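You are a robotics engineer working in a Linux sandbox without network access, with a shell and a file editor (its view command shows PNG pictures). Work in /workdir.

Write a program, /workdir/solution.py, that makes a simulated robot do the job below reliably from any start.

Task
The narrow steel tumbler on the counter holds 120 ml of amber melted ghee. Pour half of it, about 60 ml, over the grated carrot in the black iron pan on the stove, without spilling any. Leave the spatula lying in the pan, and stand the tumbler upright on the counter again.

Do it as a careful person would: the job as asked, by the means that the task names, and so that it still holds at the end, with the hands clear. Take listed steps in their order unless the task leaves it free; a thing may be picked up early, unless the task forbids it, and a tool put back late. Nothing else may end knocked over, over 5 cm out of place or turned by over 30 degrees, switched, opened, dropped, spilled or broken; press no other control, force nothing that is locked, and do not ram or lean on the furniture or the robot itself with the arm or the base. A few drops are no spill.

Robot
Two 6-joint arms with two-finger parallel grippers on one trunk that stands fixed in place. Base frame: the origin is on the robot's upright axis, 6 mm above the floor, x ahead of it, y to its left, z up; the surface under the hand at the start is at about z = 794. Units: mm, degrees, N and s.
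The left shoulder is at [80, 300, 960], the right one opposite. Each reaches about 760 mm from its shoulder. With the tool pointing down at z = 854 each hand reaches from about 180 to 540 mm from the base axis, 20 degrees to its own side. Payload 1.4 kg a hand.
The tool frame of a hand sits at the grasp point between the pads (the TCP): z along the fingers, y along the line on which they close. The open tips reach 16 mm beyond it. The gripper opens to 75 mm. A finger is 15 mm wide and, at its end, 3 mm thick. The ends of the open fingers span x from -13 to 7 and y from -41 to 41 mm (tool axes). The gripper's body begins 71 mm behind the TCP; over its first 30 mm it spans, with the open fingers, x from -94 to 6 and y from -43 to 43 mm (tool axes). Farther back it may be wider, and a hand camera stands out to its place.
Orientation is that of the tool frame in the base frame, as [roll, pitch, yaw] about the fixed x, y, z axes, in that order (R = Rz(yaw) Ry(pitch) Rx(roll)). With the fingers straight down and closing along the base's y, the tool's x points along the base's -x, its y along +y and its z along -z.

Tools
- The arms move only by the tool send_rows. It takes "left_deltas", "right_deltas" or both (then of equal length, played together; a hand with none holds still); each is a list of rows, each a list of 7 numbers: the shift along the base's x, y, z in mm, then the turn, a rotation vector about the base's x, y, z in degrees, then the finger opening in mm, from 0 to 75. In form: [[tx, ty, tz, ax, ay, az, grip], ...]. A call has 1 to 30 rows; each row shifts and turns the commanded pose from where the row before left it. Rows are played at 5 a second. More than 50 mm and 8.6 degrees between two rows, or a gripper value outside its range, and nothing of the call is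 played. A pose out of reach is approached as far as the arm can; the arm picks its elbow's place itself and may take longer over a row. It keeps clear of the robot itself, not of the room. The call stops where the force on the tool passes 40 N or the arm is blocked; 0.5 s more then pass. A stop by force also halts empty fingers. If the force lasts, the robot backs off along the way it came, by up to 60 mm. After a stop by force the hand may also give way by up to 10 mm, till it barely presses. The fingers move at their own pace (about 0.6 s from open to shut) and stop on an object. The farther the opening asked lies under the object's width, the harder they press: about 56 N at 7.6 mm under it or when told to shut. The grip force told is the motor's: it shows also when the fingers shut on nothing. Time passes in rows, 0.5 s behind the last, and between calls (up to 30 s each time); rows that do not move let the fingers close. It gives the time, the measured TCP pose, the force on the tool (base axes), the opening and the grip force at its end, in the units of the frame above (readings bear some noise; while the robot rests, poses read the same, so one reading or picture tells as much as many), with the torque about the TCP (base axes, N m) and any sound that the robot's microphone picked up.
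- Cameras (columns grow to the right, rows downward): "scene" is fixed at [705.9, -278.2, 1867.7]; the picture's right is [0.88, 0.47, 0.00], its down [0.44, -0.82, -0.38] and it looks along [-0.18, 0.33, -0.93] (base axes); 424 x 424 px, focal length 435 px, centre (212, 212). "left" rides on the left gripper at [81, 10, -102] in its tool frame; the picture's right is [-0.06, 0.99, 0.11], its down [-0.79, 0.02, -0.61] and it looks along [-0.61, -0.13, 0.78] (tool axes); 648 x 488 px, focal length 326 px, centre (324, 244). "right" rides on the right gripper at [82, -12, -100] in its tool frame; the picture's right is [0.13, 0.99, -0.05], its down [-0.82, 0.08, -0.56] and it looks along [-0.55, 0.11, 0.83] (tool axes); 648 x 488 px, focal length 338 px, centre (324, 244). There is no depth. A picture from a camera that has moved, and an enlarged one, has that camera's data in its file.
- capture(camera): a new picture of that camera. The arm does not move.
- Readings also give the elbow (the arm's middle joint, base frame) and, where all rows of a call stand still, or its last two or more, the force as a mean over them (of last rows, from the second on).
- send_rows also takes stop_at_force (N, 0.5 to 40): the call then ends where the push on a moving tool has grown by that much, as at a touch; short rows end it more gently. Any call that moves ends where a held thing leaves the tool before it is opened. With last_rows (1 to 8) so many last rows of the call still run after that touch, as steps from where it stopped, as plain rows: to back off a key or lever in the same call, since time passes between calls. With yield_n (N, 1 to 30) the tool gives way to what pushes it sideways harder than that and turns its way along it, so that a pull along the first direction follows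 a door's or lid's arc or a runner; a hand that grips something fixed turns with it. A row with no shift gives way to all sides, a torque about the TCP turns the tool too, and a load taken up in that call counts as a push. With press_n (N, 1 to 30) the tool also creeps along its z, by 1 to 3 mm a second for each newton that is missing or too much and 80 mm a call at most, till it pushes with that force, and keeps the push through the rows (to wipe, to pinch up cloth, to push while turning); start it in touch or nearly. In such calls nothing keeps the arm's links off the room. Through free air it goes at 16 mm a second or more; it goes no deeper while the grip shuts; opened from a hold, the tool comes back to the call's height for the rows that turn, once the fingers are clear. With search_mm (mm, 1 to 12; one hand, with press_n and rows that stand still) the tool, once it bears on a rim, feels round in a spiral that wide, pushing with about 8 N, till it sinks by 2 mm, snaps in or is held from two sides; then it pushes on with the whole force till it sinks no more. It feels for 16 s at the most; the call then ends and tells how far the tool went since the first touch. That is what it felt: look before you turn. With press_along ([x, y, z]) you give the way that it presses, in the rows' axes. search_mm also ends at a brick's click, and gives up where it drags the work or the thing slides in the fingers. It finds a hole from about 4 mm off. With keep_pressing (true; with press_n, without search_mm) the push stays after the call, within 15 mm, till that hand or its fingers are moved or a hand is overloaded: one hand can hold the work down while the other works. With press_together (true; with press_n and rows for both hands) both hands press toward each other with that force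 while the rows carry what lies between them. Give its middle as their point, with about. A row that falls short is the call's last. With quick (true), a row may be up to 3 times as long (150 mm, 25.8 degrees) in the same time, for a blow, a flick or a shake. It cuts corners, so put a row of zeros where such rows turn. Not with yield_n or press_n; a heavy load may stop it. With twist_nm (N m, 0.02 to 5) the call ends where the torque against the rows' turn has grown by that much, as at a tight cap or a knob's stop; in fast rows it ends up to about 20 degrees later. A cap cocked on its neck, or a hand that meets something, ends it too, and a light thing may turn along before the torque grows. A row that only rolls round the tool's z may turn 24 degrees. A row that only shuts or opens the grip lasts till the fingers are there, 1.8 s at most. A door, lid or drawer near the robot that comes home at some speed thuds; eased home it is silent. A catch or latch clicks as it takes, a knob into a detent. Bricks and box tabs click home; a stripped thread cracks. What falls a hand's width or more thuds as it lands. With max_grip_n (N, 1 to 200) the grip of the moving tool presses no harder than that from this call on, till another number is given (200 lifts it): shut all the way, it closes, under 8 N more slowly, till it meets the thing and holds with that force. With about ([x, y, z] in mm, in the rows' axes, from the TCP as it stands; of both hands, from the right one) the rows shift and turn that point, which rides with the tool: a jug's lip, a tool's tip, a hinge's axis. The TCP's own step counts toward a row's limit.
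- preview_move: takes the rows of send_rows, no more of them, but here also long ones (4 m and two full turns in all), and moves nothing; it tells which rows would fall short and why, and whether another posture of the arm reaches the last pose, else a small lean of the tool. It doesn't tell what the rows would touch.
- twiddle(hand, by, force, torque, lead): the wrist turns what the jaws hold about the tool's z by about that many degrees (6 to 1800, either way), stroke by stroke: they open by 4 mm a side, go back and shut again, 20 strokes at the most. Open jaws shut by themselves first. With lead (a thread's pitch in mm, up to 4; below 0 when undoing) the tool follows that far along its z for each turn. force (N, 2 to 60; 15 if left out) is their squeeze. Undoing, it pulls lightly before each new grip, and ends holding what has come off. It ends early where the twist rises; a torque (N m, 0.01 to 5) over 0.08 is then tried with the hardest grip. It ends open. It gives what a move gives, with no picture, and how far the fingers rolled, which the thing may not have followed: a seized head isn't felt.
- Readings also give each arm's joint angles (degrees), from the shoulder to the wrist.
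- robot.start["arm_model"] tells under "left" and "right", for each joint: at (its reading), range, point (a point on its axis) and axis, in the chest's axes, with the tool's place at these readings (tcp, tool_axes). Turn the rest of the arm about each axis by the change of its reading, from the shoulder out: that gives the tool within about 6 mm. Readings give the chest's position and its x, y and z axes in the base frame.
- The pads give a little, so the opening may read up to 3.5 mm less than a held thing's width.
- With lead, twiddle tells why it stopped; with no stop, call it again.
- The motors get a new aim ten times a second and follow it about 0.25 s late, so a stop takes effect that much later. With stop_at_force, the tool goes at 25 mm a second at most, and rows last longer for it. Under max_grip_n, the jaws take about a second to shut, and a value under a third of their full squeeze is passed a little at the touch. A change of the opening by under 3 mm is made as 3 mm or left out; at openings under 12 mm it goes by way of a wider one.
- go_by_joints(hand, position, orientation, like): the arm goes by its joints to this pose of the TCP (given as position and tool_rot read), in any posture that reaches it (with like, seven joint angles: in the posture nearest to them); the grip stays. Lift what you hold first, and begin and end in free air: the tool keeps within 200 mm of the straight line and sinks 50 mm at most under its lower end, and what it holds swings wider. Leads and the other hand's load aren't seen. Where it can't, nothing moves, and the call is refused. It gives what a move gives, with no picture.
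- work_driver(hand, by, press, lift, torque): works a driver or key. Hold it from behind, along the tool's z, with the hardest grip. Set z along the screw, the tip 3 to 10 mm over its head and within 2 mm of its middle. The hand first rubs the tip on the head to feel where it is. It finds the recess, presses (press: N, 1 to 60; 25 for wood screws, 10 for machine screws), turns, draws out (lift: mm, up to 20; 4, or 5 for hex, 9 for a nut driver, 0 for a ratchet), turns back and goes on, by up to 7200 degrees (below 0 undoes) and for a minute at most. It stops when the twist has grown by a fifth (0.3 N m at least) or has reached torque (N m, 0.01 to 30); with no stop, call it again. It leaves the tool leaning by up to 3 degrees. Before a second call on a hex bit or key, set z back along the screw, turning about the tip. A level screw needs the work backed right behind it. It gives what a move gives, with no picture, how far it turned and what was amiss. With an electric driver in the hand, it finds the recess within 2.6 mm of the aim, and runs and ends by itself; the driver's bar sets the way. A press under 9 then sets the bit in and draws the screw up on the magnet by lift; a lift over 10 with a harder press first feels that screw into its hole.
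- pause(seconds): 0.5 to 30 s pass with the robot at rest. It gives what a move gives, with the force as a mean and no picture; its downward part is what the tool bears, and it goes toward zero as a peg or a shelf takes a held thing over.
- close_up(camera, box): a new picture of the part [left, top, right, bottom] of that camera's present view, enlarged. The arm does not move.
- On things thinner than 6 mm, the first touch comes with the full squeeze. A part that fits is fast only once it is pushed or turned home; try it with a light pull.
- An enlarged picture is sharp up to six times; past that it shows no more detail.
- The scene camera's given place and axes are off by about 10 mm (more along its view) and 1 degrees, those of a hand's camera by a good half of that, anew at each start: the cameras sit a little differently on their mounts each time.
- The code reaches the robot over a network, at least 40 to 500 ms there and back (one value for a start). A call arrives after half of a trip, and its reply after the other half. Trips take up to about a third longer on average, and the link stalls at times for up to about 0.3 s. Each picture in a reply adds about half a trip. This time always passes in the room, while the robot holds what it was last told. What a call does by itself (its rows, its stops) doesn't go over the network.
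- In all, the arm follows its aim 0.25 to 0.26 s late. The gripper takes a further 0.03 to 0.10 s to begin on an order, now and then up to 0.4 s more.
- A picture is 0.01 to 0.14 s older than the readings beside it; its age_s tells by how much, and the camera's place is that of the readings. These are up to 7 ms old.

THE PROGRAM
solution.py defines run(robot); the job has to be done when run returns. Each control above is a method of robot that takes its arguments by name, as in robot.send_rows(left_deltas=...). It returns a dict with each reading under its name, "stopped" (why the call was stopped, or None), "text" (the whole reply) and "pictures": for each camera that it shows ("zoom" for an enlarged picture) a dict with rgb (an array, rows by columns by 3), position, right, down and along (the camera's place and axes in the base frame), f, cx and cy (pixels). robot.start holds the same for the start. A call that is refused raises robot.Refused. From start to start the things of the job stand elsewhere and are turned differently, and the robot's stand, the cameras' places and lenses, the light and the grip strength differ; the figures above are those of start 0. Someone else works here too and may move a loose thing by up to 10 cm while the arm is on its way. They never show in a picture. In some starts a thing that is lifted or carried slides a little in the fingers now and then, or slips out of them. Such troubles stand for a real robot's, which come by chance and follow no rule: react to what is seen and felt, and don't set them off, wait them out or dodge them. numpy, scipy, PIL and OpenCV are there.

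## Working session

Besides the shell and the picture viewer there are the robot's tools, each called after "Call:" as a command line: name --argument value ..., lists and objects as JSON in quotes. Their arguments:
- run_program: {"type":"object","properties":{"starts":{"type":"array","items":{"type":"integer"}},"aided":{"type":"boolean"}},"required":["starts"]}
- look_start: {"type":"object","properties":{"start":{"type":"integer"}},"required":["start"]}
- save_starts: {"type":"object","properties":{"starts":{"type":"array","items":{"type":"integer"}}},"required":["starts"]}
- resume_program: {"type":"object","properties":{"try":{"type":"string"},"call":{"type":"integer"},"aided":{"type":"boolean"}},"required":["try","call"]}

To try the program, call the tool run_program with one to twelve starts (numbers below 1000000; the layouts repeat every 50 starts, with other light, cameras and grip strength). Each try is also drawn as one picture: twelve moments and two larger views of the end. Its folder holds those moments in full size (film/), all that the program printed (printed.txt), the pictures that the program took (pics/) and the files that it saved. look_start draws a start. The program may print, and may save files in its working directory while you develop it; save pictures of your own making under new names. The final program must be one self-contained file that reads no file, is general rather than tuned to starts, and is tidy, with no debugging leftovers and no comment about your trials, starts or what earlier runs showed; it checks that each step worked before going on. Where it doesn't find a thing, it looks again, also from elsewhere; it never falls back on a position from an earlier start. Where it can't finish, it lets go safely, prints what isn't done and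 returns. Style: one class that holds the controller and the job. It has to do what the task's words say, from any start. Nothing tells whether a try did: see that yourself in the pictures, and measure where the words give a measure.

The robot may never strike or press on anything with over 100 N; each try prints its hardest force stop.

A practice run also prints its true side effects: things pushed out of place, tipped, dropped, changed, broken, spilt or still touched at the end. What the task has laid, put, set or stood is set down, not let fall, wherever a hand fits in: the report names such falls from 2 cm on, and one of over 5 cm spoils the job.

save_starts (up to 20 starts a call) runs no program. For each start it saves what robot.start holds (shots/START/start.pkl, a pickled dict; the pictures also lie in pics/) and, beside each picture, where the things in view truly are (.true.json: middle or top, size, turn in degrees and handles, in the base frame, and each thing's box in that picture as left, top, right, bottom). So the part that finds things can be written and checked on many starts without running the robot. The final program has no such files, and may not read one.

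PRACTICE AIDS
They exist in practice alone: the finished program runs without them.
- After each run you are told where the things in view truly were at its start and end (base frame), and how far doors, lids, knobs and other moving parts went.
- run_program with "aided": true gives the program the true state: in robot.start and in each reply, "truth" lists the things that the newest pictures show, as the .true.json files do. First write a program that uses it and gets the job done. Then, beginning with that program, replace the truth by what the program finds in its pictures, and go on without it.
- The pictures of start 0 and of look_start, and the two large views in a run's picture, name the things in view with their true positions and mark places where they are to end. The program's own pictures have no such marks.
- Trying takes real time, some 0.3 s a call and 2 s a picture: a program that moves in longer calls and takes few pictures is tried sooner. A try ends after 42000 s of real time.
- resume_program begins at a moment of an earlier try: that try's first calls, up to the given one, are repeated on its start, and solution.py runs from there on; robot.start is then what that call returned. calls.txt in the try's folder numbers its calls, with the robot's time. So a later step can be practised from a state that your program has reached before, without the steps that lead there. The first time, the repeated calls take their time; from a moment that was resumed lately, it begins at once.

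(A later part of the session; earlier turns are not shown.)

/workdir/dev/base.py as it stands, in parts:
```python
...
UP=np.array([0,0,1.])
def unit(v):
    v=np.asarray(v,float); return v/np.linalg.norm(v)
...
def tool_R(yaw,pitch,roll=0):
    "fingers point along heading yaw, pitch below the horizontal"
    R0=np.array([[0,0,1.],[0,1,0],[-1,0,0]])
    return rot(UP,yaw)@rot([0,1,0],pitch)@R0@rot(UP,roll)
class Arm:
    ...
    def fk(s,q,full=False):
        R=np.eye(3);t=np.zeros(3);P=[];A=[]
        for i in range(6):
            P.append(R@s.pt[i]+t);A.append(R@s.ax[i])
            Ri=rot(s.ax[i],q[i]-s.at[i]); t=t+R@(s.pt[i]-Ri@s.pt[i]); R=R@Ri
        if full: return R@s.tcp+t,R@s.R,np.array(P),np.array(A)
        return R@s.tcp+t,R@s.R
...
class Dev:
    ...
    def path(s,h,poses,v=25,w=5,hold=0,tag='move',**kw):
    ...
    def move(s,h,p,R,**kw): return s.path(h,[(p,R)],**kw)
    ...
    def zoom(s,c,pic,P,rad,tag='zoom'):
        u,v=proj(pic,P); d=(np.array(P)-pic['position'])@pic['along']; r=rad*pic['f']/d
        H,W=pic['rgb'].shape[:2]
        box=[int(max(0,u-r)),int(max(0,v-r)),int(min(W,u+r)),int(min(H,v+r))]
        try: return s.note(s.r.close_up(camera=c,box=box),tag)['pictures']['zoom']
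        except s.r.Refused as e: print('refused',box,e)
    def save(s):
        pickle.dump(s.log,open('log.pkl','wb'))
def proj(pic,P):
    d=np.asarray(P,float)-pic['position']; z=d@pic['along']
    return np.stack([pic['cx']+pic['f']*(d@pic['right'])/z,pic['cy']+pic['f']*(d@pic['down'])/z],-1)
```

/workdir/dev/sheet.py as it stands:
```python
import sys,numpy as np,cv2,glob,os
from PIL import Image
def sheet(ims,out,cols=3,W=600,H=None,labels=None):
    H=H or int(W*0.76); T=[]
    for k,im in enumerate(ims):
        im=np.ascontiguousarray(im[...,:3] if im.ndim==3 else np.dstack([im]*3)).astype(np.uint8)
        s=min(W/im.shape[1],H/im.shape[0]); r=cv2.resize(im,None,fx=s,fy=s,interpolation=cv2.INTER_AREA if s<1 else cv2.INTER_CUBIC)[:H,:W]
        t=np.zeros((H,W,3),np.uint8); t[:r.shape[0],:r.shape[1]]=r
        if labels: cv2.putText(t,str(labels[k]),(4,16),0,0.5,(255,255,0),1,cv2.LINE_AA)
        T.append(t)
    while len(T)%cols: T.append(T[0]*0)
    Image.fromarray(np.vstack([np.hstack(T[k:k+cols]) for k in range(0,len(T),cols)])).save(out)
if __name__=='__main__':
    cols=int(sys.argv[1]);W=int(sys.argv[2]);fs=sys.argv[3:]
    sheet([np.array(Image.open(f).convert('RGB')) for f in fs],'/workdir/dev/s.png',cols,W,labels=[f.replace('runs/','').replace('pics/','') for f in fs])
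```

View /workdir/dev/s.png

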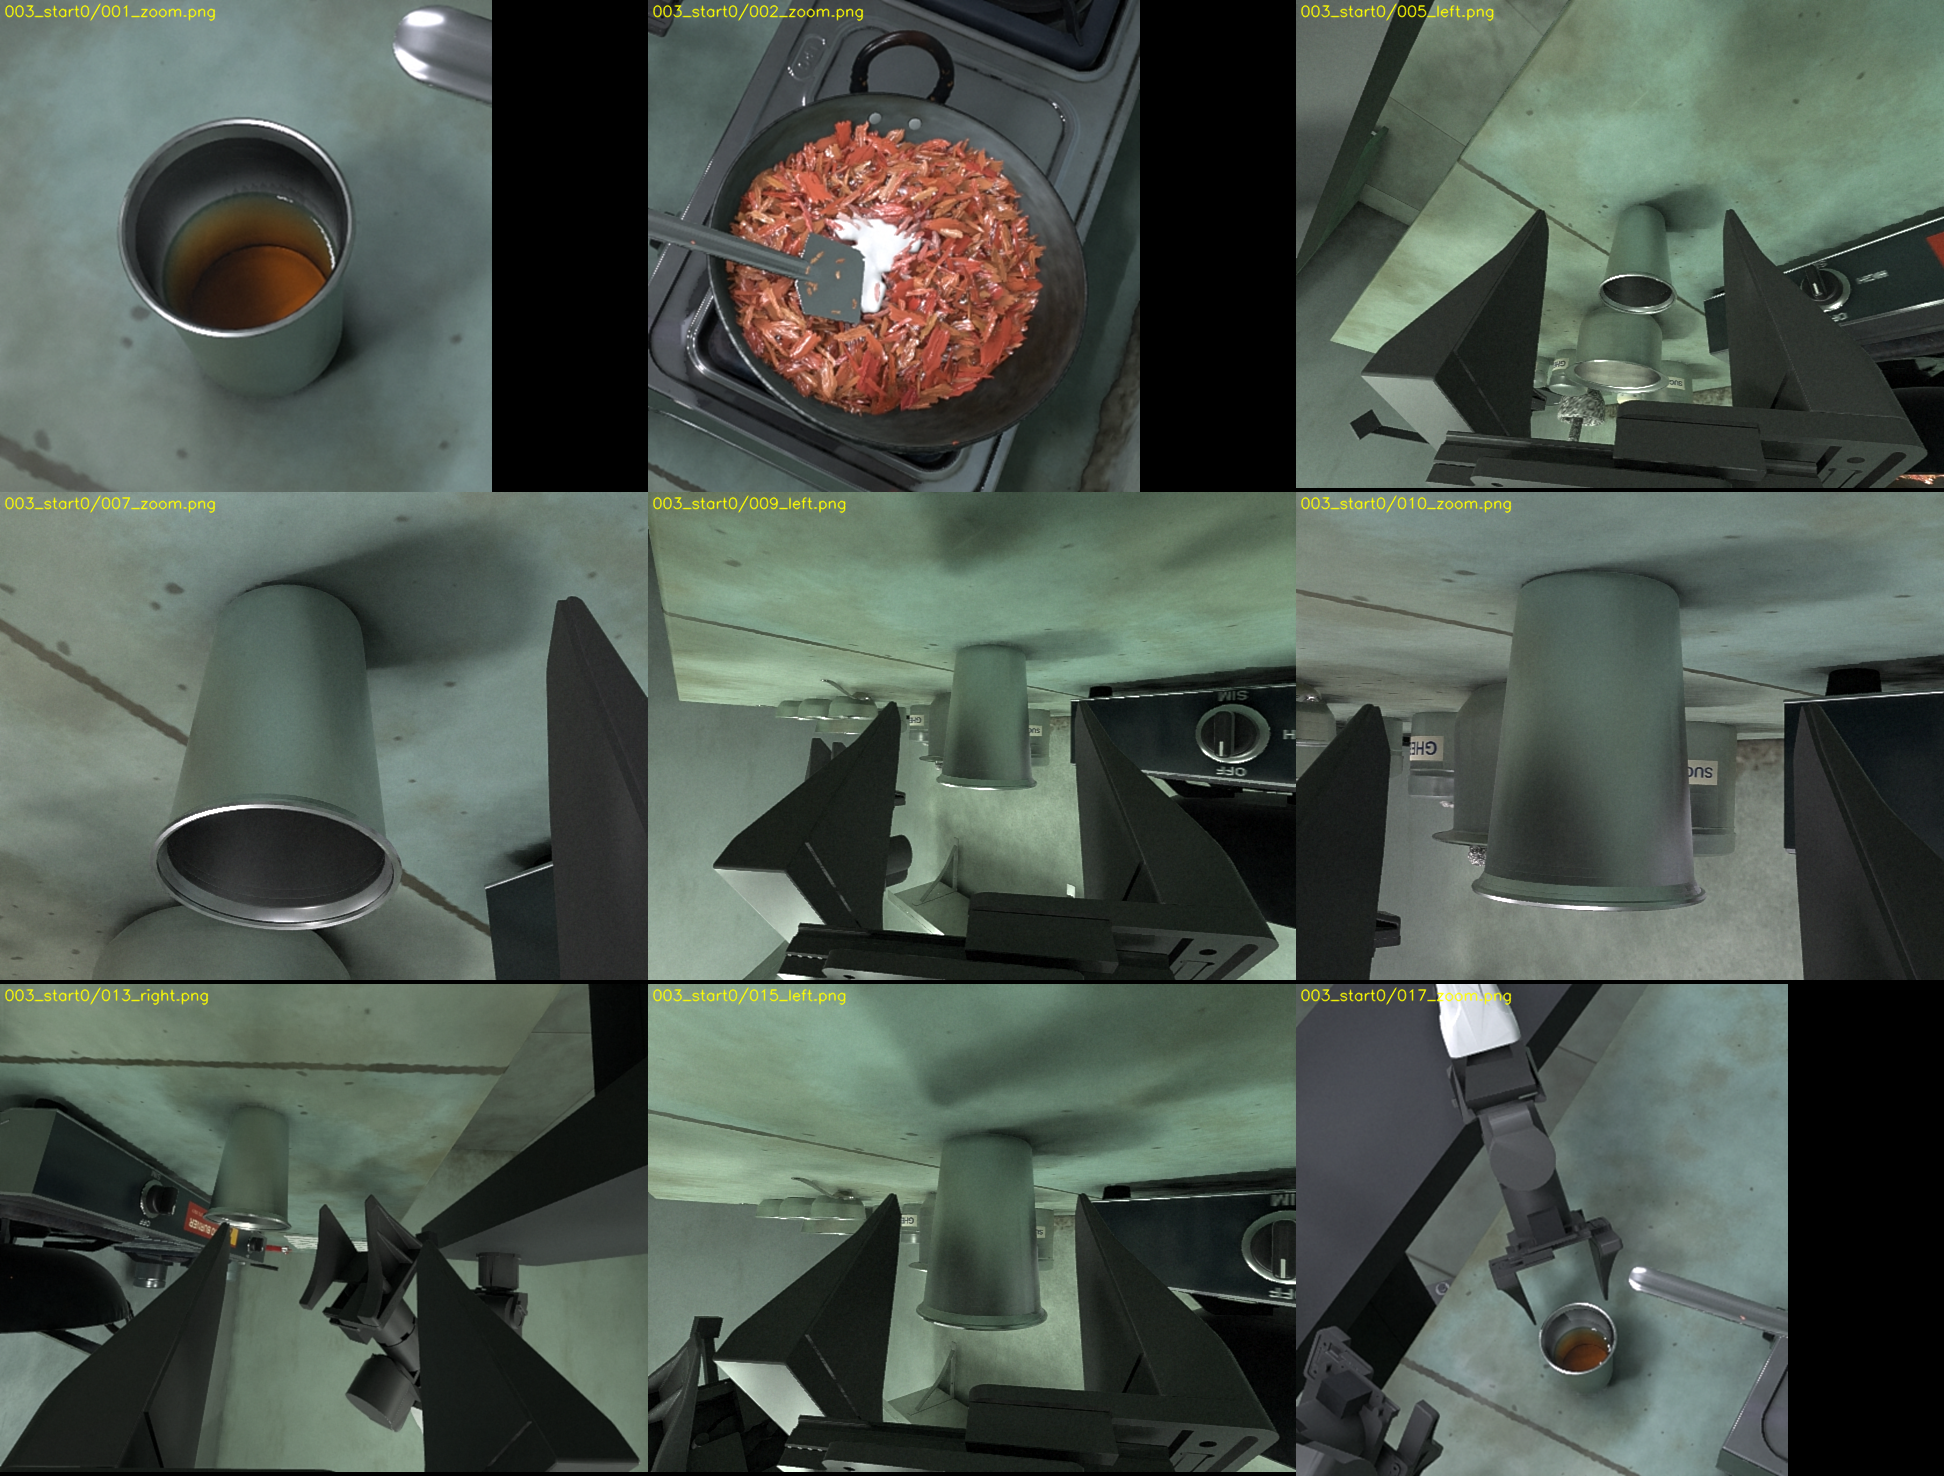

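```bash
cd /workdir; cat > dev/t_prof.py <<'E'
from base import *
L=pickle.load(open('../runs/003_start0/log.pkl','rb'))
for i,(t,r) in enumerate(L): print(i,t,list(r.get('pictures',{})))
T=np.array([413,-14,793.])
outs=[]
for pic in (L[9][1]['pictures']['zoom'],L[13][1]['pictures']['left']):
    a=unit((T-pic['position'])*[1,1,0]); s=np.cross(UP,a); print(np.linalg.norm((T-pic['position'])[:2]),pic['position'])
    xs=np.arange(-60,60,1/7);zs=np.arange(125,-25,-1/7)
    P=T+xs[None,:,None]*s+zs[:,None,None]*UP
    uv=proj(pic,P).astype(np.float32)
    o=cv2.remap(pic['rgb'],uv[...,0],uv[...,1],cv2.INTER_CUBIC)
    o=np.clip((o.astype(float)-40)*1.8,0,255).astype(np.uint8)
    for x in range(-60,60,10):
        for z in range(-20,125,10): cv2.circle(o,(int((x+60)*7),int((125-z)*7)),2 if x and z else 3,(255,0,0),-1)
    outs.append(o)
Image.fromarray(np.hstack(outs)).save('s.png')
E
cd dev; python3 t_prof.py
```

```text
0 start ['scene', 'right', 'left']
1 zoom ['zoom']
2 zoom ['zoom']
3 move []
4 move []
5 cap ['left']
6 zoom ['zoom']
7 move []
8 cap ['left']
9 zoom ['zoom']
10 move []
11 cap ['right']
12 move []
13 cap ['left']
14 cap ['scene']
15 zoom ['zoom']
248.46941461676928 [233.4 157.7 858.1]
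192.77411651982743 [274.9 120.5 845.7]
```

View /workdir/dev/s.png

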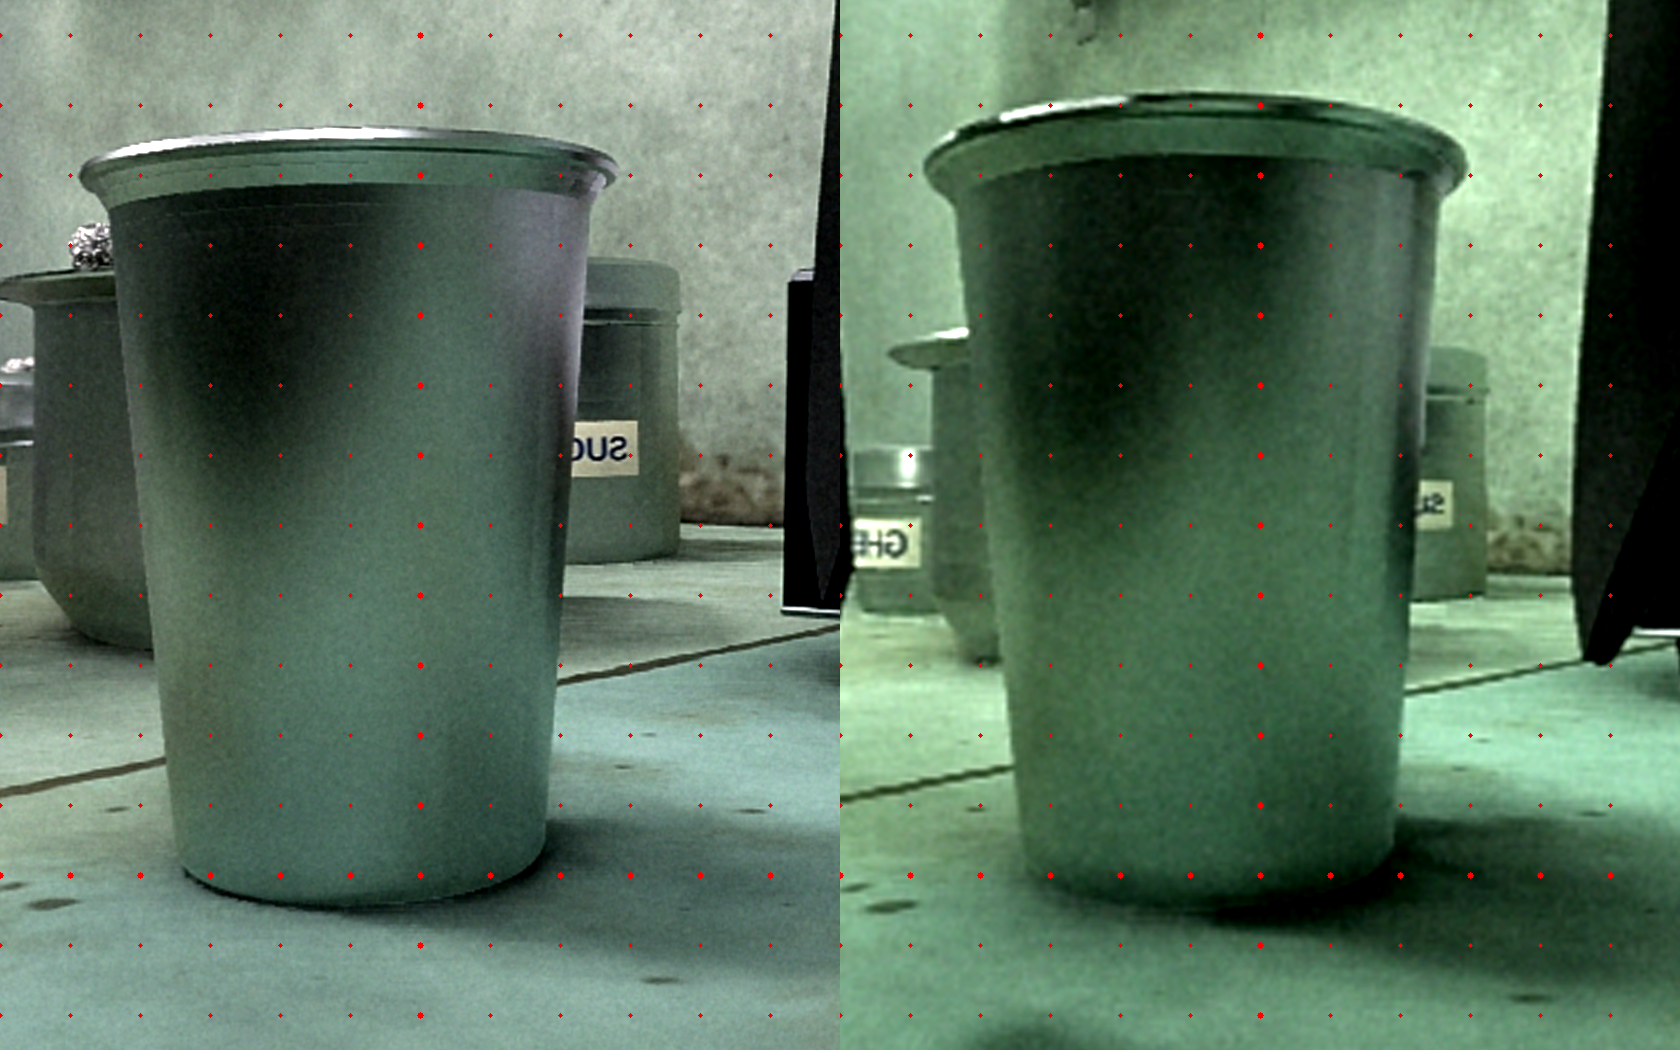

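```bash
cd /workdir; cat > dev/t_c.py <<'E'
from base import *
import sys
def chroma(im,s=1.0):
    f=cv2.GaussianBlur(im.astype(np.float32),(0,0),s)+4
    return np.log(f[...,0]/f[...,2]),np.log(f[...,1]/f[...,2]),np.log(f.sum(2))
def views(im):
    a,b,l=chroma(im)
    cm=lambda x:cv2.applyColorMap(np.clip(x*255,0,255).astype(np.uint8),cv2.COLORMAP_TURBO)[...,::-1]
    return [np.clip(im*1.6,0,255).astype(np.uint8),cm((a+0.2)/1.2),cm((b+0.1)/0.7)]
if __name__=='__main__':
    from sheet import sheet
    ims=[]
    for f in sys.argv[1:]: ims+=views(np.array(Image.open(f).convert('RGB')))
    sheet(ims,'/workdir/dev/s.png',3,650,650)
E
python3 - <<'E'
import sys; sys.path.insert(0,'dev')
from t_c import *
from sheet import sheet
im=np.array(Image.open('runs/003_start0/pics/001_zoom.png').convert('RGB'))[90:310,90:310]
sheet(views(im),'dev/s.png',3,660,660)
E
```

```text
(no output)
```

View /workdir/dev/s.png

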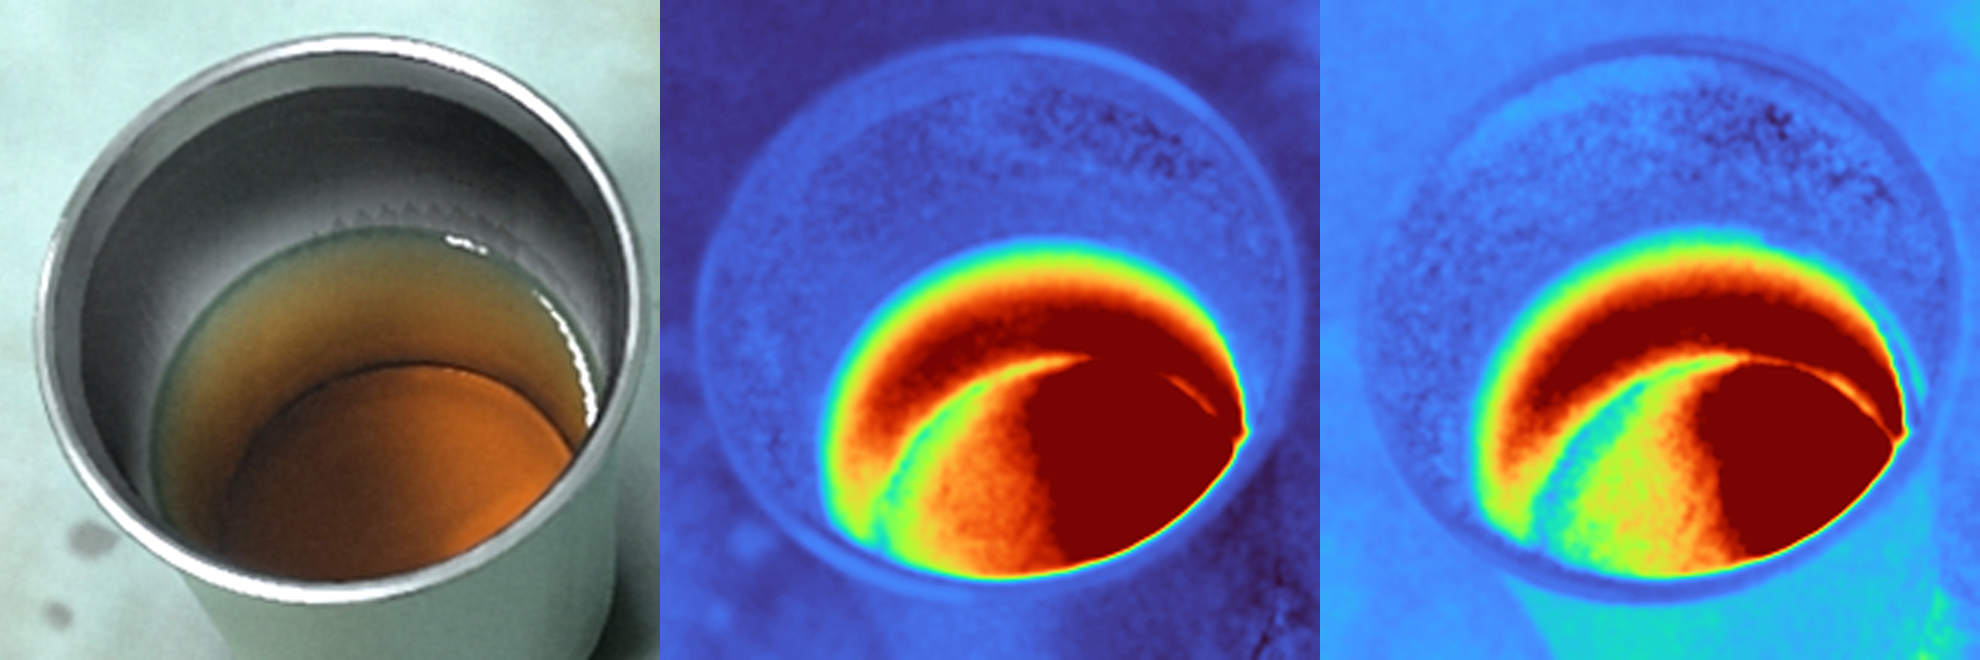

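```bash
cd /workdir; cat > dev/e2.py <<'E'
def run(robot):
    d=Dev(robot)
    try:
        sc=robot.start['pictures']['scene']
        p,R=d.cmd['left']
        d.move('left',p+[-60,0,60],R)
        P=np.array([420,50,1250.])
        for roll in (0,90,-90):
            R=tool_R(-35,0,roll)
            d.path('left',[(np.array([380,250,1150.]),tool_R(-10,30))]*(roll==0)+[(P,R)],v=35,w=7)
            d.zoom('scene',sc,P-R[:,2]*50,130); d.zoom('scene',sc,P-R[:,2]*140,220)
    finally: d.save()
E
cat dev/base.py dev/e2.py > solution.py
```

```text
(no output)
```

Call:
run_program --starts '[2]' --aided true

```text
start 2: the program ran to its end; ended at 16 s after 10 calls; force stops 0; side effects: none; picture: runs/004_start2/film.png
truly, at the start (base frame, mm): steel tumbler middle [341.0, -109.0, 849.0], turned -43.0 degrees; kadai pan middle [754.0, 64.0, 996.0], turned -91.0 degrees; teaspoon middle [390.0, -392.0, 807.0], turned 16.0 degrees; steel milk pot middle [551.0, -264.0, 851.0], turned -141.0 degrees; steel sugar bowl middle [392.0, -473.0, 818.0], turned -91.0 degrees; ghee canister lid middle [518.0, -454.0, 870.0], turned -108.0 degrees; ghee canister middle [518.0, -454.0, 838.0], turned -108.0 degrees; left burner knob middle [568.0, 481.0, 855.0], turned to 0.0 degrees (shut 0.0, open 180.0); steel cashew bowl middle [365.0, -577.0, 818.0], turned -91.0 degrees; right burner knob middle [558.0, 56.0, 855.0], turned to 0.0 degrees (shut 0.0, open 180.0); cardamom canister lid middle [530.0, -586.0, 850.0], turned -91.0 degrees; cardamom canister middle [530.0, -586.0, 828.0], turned -91.0 degrees; sugar canister lid middle [694.0, -414.0, 915.0], turned -122.0 degrees; sugar canister middle [694.0, -414.0, 860.0], turned -122.0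 degrees; gas stove middle [745.0, 273.0, 848.0], turned -91.0 degrees; steel spatula middle [596.0, -4.0, 1020.0], turned 10.0 degrees
truly, at the end (base frame, mm): steel tumbler middle [341.0, -109.0, 849.0], turned -43.0 degrees; kadai pan middle [754.0, 64.0, 996.0], turned -91.0 degrees; teaspoon middle [390.0, -392.0, 807.0], turned 16.0 degrees; steel milk pot middle [551.0, -264.0, 851.0], turned -141.0 degrees; steel sugar bowl middle [392.0, -473.0, 818.0], turned -91.0 degrees; ghee canister lid middle [518.0, -454.0, 870.0], turned -108.0 degrees; ghee canister middle [518.0, -454.0, 838.0], turned -108.0 degrees; steel cashew bowl middle [365.0, -577.0, 818.0], turned -91.0 degrees; steel spatula middle [596.0, -4.0, 1020.0], turned 10.0 degrees; cardamom canister lid middle [530.0, -586.0, 850.0], turned -91.0 degrees; cardamom canister middle [530.0, -586.0, 828.0], turned -91.0 degrees; sugar canister lid middle [694.0, -414.0, 915.0], turned -122.0 degrees; sugar canister middle [694.0, -414.0, 860.0], turned -122.0 degrees; right burner knob middle [558.0, 56.0, 855.0], turned to 0.0 degrees (shut 0.0, open 180.0); dial middle [762.0, -506.0, 848.0], turned to 0.0 degrees (shut 0.0, open 355.0); steel serving bowl middle [491.0, -735.0, 833.0], turned -91.0 degrees
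truly, parts that move: left burner knob turns from 0 (shut) to 180 (open) degrees: 0 at the start, 0 to 0 on the way, 0 at the end; right burner knob turns from 0 (shut) to 180 (open) degrees: 0 at the start, 0 to 0 on the way, 0 at the end; dial turns from 0 (shut) to 355 (open) degrees: 0 at the start, 0 to 0 on the way, 0 at the end
move left t 1.4 cmd [338.9 300.  945.6] err [ 1.  -0.5 -1.1] [-0.  -0.  -0.2] q [0.4, 11.4, 0.0, 100.1, 68.1, 90.4, -0.3] F [5.6, 0.5, 1.3] gap 75.0 0.0 []
move left t 5.3 cmd [ 420.   50. 1250.] err [ 0.3  2.2 -2. ] [-0.07  0.7   0.3 ] q [34.3, -13.7, 0.0, 99.6, 4.6, 89.6, 0.4] F [-2.8, 3.1, -4.6] gap 75.0 0.1 []
move left t 9.2 cmd [ 420.   50. 1250.] err [ 2.6 -2.  -1.6] [ 0.18  0.61 -0.1 ] q [43.7, -14.3, 0.0, 110.1, -5.1, 98.6, -89.7] F [4.5, -1.9, 4.1] gap 75.0 0.1 []
move left t 15.7 cmd [ 420.   50. 1250.] err [ 2.2 -1.6 -1.3] [0.51 0.38 0.2 ] q [25.7, -14.3, 0.0, 110.0, -5.1, 80.9, 89.7] F [3.2, -2.8, 2.4] gap 75.0 0.0 []
```

```bash
cd /workdir; cat > dev/t_grip.py <<'E'
from base import *
from sheet import sheet
L=pickle.load(open('../runs/004_start2/log.pkl','rb'))
outs=[]
for t,r in L:
    if t!='zoom':continue
    pic=r['pictures']['zoom']; p=np.array(r['left_position']); R=Rot.from_euler('xyz',r['left_tool_rot'],degrees=True).as_matrix()
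    k=len(outs)%2; S=(3,1.7)[k]; z0=(-160,-330)[k]
    e=R[:,1] if abs(R[2,1])<0.5 else R[:,0]
    off=-44*R[:,0] if abs(R[2,1])<0.5 else UP*(-37,0)[k]
    x0=-330/S-(0 if abs(R[2,1])<0.5 else 10)
    zs=z0+np.arange(660)/S; xs=x0+np.arange(660)/S
    P=p+off+zs[None,:,None]*R[:,2]+xs[:,None,None]*e
    uv=proj(pic,P).astype(np.float32)
    o=cv2.remap(pic['rgb'],uv[...,0],uv[...,1],cv2.INTER_CUBIC); o=(255*(o/255.)**0.7).astype(np.uint8)
    for x in range(-200,200,20):
        for z in range(-340,100,20): cv2.circle(o,(int((z-z0)*S),int((x-x0)*S)),1 if x and z else 2,(255,0,0),-1)
    outs.append(o)
sheet(outs[::2]+outs[1::2],'s.png',3,660,660)
E
cd dev; python3 t_grip.py
```

```text
Traceback (most recent call last):
  File "/workdir/dev/t_grip.py", line 7, in <module>
    pic=r['pictures']['zoom']; p=np.array(r['left_position']); R=Rot.from_euler('xyz',r['left_tool_rot'],degrees=True).as_matrix()
                                          ~^^^^^^^^^^^^^^^^^
KeyError: 'left_position'
```

View /workdir/dev/s.png

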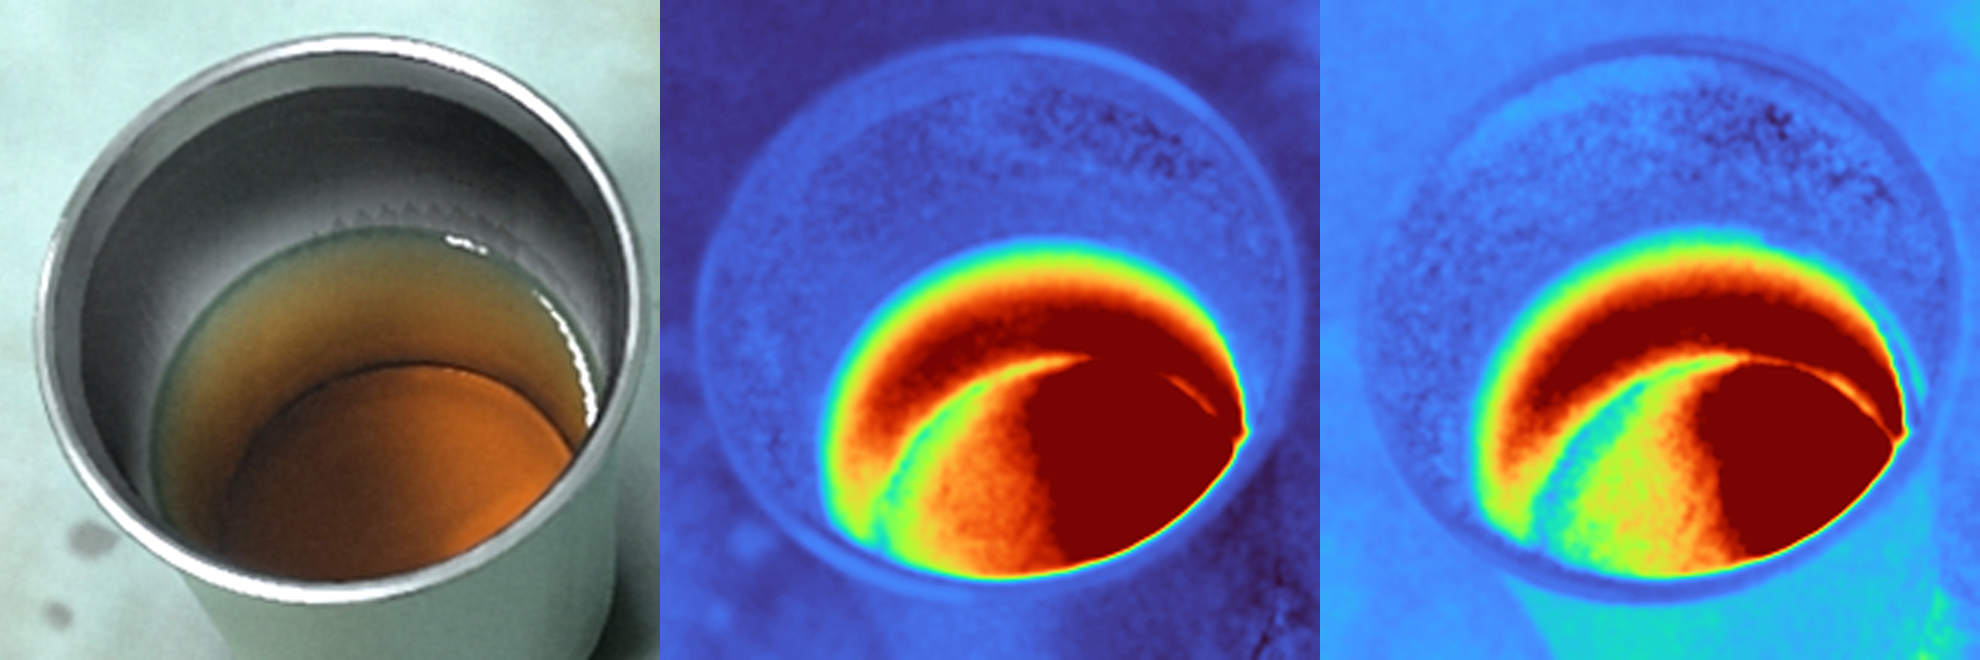

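```bash
cd /workdir/dev; sed -i "s/    if t!='zoom':continue/    if t!='zoom':\n        last=r;continue/; s/p=np.array(r\['left_position'\])/p=np.array(last['left_position'])/; s/r\['left_tool_rot'\]/last['left_tool_rot']/" t_grip.py; python3 t_grip.py; python3 -c "
import pickle
L=pickle.load(open('../runs/003_start0/log.pkl','rb'))
for i in (1,3,5): print(L[i][0],list(L[i][1]),L[i][1]['text'][:200])"
```

```text
zoom ['stopped', 'text', '6.42 times; it has an f, cx and cy of its own', 'truth', 'pictures'] 6.42 times; it has an f, cx and cy of its own
move ['stopped', 'text', 'time', 'left_position', 'left_tool_rot', 'left_wrist_force', 'left_moment', 'left_finger_gap', 'left_grip_force', 'left_joint angles', 'left_elbow', 'right_position', 'right_tool_rot', 'right_wrist_force', 'right_moment', 'right_finger_gap', 'right_grip_force', 'right_joint angles', 'right_elbow', "left joints allow a turn about the tool's z of", 'chest position', 'chest axes', 'truth', 'pictures'] time: 2.2
left_position: [364.4, 301.3, 938.7]
left_tool_rot: [-179.6, -0.9, -179.8]
left_wrist_force: [-0.1, 0.5, -1.9]
left_moment: [0.01, 0.02, 0.04]
left_finger_gap: 74.9
left_grip_force: 0.1
left
cap ['stopped', 'text', 'taken', 'truth', 'pictures'] taken
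```

View /workdir/dev/s.png

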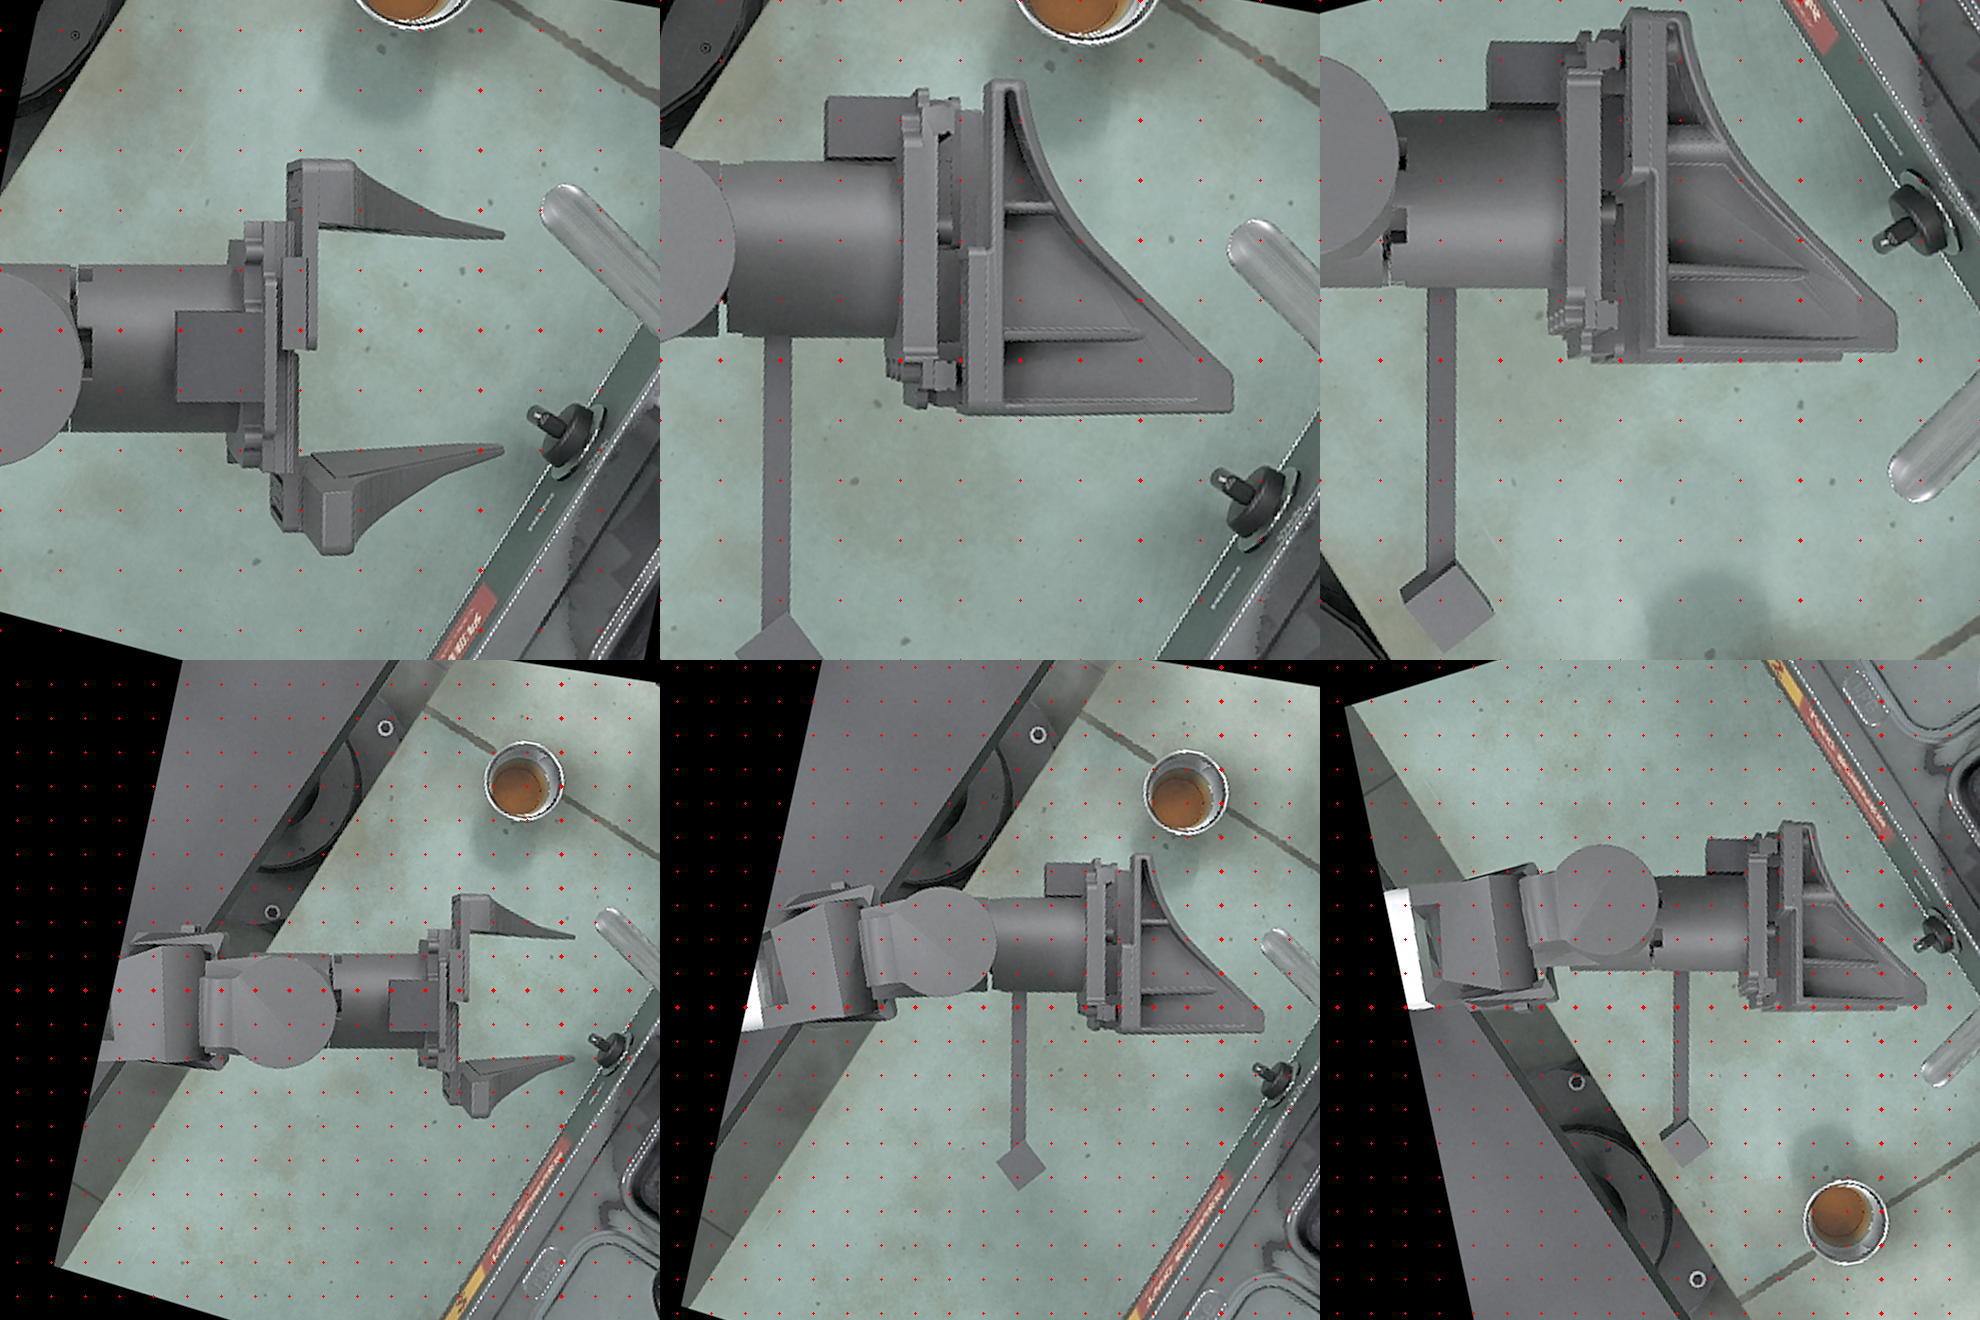

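```bash
cd /workdir/dev; cat > t_reach.py <<'E'
from base import *
from scipy.optimize import minimize
st=pickle.load(open('../shots/0/start.pkl','rb'))
A=Arm(st,'left')
def geo(q,th,hg):
    p,R,P,_=A.fk(np.r_[0,q],True); t=np.radians(th)
    u=R@[np.cos(t),0,-np.sin(t)]; a=R@[np.sin(t),0,np.cos(t)]
    d=unit(-UP+u*u[2]); lip=p+u*(98-hg)+37.5*d
    bot=p-u*hg+26*d
    cor=[p+R@[x,y,z] for x,y,z in[(-104,58,-60),(-104,-58,-60),(6,58,-66),(6,-58,-66),(95,0,-111)]]
    return lip,np.degrees(np.arccos(u[2])),bot,np.array(cor),u,np.degrees(np.arctan2(d@R[:,1],d@a)),P
for th in (30,35,40,45,50):
 for tilt in (0,30,45,55,70):
  for zl in (1080,):
    zl+={0:50,30:25}.get(tilt,0)
    f=lambda q:-np.hypot(*(geo(q,th,58)[0][:2]-[60,300]))/100
    cons=[dict(type='eq',fun=lambda q:(geo(q,th,58)[1]-max(tilt,1))/10),dict(type='eq',fun=lambda q:(geo(q,th,58)[0][2]-zl)/100)]
    best=None
    for j5 in (60,120):
        r=minimize(lambda x:f(x*50),np.array([60,35,20,j5,110])/50,constraints=[dict(type='eq',fun=lambda x,c=c:c['fun'](x*50)) for c in cons],bounds=np.array([(-80,110),(20,170),(-85,85),(5,175),(0,115)])/50,method='SLSQP')
        if r.success and(best is None or r.fun<best.fun):best=r
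    if best is None: continue
    q=best.x*50;lip,t,bot,cor,u,psi,P=geo(q,th,58)
    print(th,tilt,'reach %.0f'%(-best.fun*100),q.round(),'psi %.0f'%psi,'head %.0f'%np.degrees(np.arctan2(u[1],u[0])),'bot',(bot-lip).round(),'low',(cor[cor[:,2].argmin()]-lip).round(),'cam',(cor[4]-lip).round(),'J5',(P[4]-lip).round())
E
python3 t_reach.py
```

```text
30 0 reach 598 [ 58.  20.  81.  33. 115.] psi -60 head -17 bot [-13.   4. -98.] low [ -5. 126. -99.] cam [-45.  58.  99.] J5 [-37. 172.  21.]
30 30 reach 604 [ 59.  20.  55.  54. 115.] psi 73 head -138 bot [ 44.  40. -79.] low [-33. 127. -80.] cam [-34.  32. 111.] J5 [-26. 166.  76.]
30 45 reach 661 [ 62.  20.  39.  68. 115.] psi 78 head -130 bot [ 50.  59. -61.] low [-40. 129. -69.] cam [-59.   4. 103.] J5 [-73. 141.  89.]
30 55 reach 698 [ 64.  20.  28.  81. 115.] psi 83 head -122 bot [ 46.  73. -47.] low [-52. 124. -64.] cam [-70. -21.  92.] J5 [-109.  112.   87.]
30 70 reach 758 [ 75.  20.  -8. 121. 113.] psi 106 head -93 bot [  4.  96. -23.] low [-80.  82. -78.] cam [-50. -82.  56.] J5 [-162.   -1.   33.]
35 0 reach 590 [ 56.  20.  84.  38. 115.] psi -59 head -16 bot [-13.   4. -98.] low [-10. 131. -90.] cam [-44.  45. 102.] J5 [-40. 166.  35.]
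35 30 reach 601 [ 58.  20.  56.  57. 115.] psi 78 head -143 bot [ 47.  36. -79.] low [-34. 123. -77.] cam [-31.  21. 110.] J5 [-28. 157.  80.]
35 45 reach 659 [ 62.  20.  39.  71. 115.] psi 81 head -134 bot [ 54.  56. -61.] low [-41. 125. -66.] cam [-55.  -5. 102.] J5 [-74. 132.  91.]
35 55 reach 695 [ 64.  20.  29.  83. 115.] psi 86 head -126 bot [ 51.  71. -47.] low [-52. 121. -62.] cam [-65. -28.  91.] J5 [-108.  104.   89.]
35 70 reach 753 [ 74.  20.  -6. 121. 115.] psi 107 head -97 bot [ 12.  95. -23.] low [-77.  78. -78.] cam [-45. -81.  60.] J5 [-157.   -2.   36.]
40 0 reach 579 [ 52.  25.  85.  43. 115.] psi -58 head -15 bot [-13.   4. -98.] low [-15. 135. -80.] cam [-41.  32. 105.] J5 [-43. 159.  47.]
40 30 reach 597 [ 58.  20.  57.  59. 115.] psi 84 head -148 bot [ 50.  31. -79.] low [-34. 118. -74.] cam [-27.  11. 110.] J5 [-28. 148.  84.]
40 45 reach 656 [ 62.  20.  40.  73. 115.] psi 85 head -138 bot [ 57.  52. -61.] low [-42. 121. -64.] cam [-50. -13. 102.] J5 [-73. 124.  94.]
40 55 reach 691 [ 64.  20.  29.  85. 115.] psi 88 head -129 bot [ 55.  67. -47.] low [-52. 117. -60.] cam [-59. -34.  91.] J5 [-106.   97.   91.]
40 70 reach 745 [ 71.  20.   3. 115. 115.] psi 103 head -106 bot [ 27.  92. -23.] low [-76.  86. -69.] cam [-46. -77.  66.] J5 [-152.   13.   54.]
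45 0 reach 563 [ 46.  32.  85.  48. 115.] psi -57 head -15 bot [-13.   3. -98.] low [-19. 138. -70.] cam [-38.  20. 106.] J5 [-44. 150.  60.]
45 30 reach 592 [ 57.  20.  58.  61. 115.] psi 89 head -154 bot [ 53.  26. -79.] low [-35. 113. -71.] cam [-23.   1. 110.] J5 [-28. 138.  88.]
45 45 reach 652 [ 61.  20.  41.  75. 115.] psi 88 head -142 bot [ 61.  48. -61.] low [-42. 117. -62.] cam [-45. -21. 102.] J5 [-73. 115.  97.]
45 55 reach 686 [ 63.  20.  30.  86. 115.] psi 91 head -134 bot [ 60.  63. -47.] low [-52. 113. -58.] cam [-53. -39.  91.] J5 [-104.   90.   93.]
45 70 reach 737 [ 70.  20.   6. 113. 115.] psi 102 head -113 bot [ 38.  88. -23.] low [-72.  88. -65.] cam [-45. -76.  69.] J5 [-146.   19.   61.]
50 0 reach 542 [ 40.  40.  85.  53. 115.] psi -56 head -14 bot [-13.   3. -98.] low [-23. 140. -60.] cam [-34.   7. 107.] J5 [-45. 141.  71.]
50 30 reach 586 [ 56.  20.  59.  63. 115.] psi 94 head -159 bot [ 55.  21. -79.] low [-35. 108. -67.] cam [-19.  -9. 111.] J5 [-27. 129.  92.]
50 45 reach 647 [ 61.  20.  42.  77. 115.] psi 91 head -146 bot [ 64.  43. -61.] low [-43. 112. -59.] cam [-40. -28. 102.] J5 [-71. 107.  99.]
50 55 reach 681 [ 63.  20.  31.  88. 115.] psi 93 head -138 bot [ 64.  58. -47.] low [-51. 109. -57.] cam [-48. -45.  92.] J5 [-101.   83.   95.]
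50 70 reach 730 [ 69.  20.   9. 111. 115.] psi 102 head -120 bot [ 48.  83. -23.] low [-68.  88. -62.] cam [-42. -76.  72.] J5 [-140.   23.   67.]
```

```bash
cd /workdir/dev; cat > t_top.py <<'E'
from base import *
from sheet import sheet
import sys
def top(pic,z,x0=-50,x1=1000,y0=-600,y1=500,s=0.6):
    xs=x1-np.arange(int((x1-x0)*s))/s; ys=y1-np.arange(int((y1-y0)*s))/s
    P=np.stack(np.broadcast_arrays(xs[:,None],ys[None,:],z),-1)
    uv=proj(pic,P).astype(np.float32)
    o=cv2.remap(pic['rgb'],uv[...,0],uv[...,1],cv2.INTER_CUBIC); o=(255*(o/255.)**0.7).astype(np.uint8)
    for x in range(0,1000,50):
        for y in range(-600,500,50): cv2.circle(o,(int((y1-y)*s),int((x1-x)*s)),1 if x%100==0 and y%100==0 else 0,(255,0,0) if x and y else (255,255,0),-1)
    return o
if __name__=='__main__':
    ids=[0,1,3,4,9,24]
    sheet([top(pickle.load(open(f'../shots/{i}/start.pkl','rb'))['pictures']['scene'],893.) for i in ids],'s.png',3,660,630,ids)
E
python3 t_top.py
```

```text
(no output)
```

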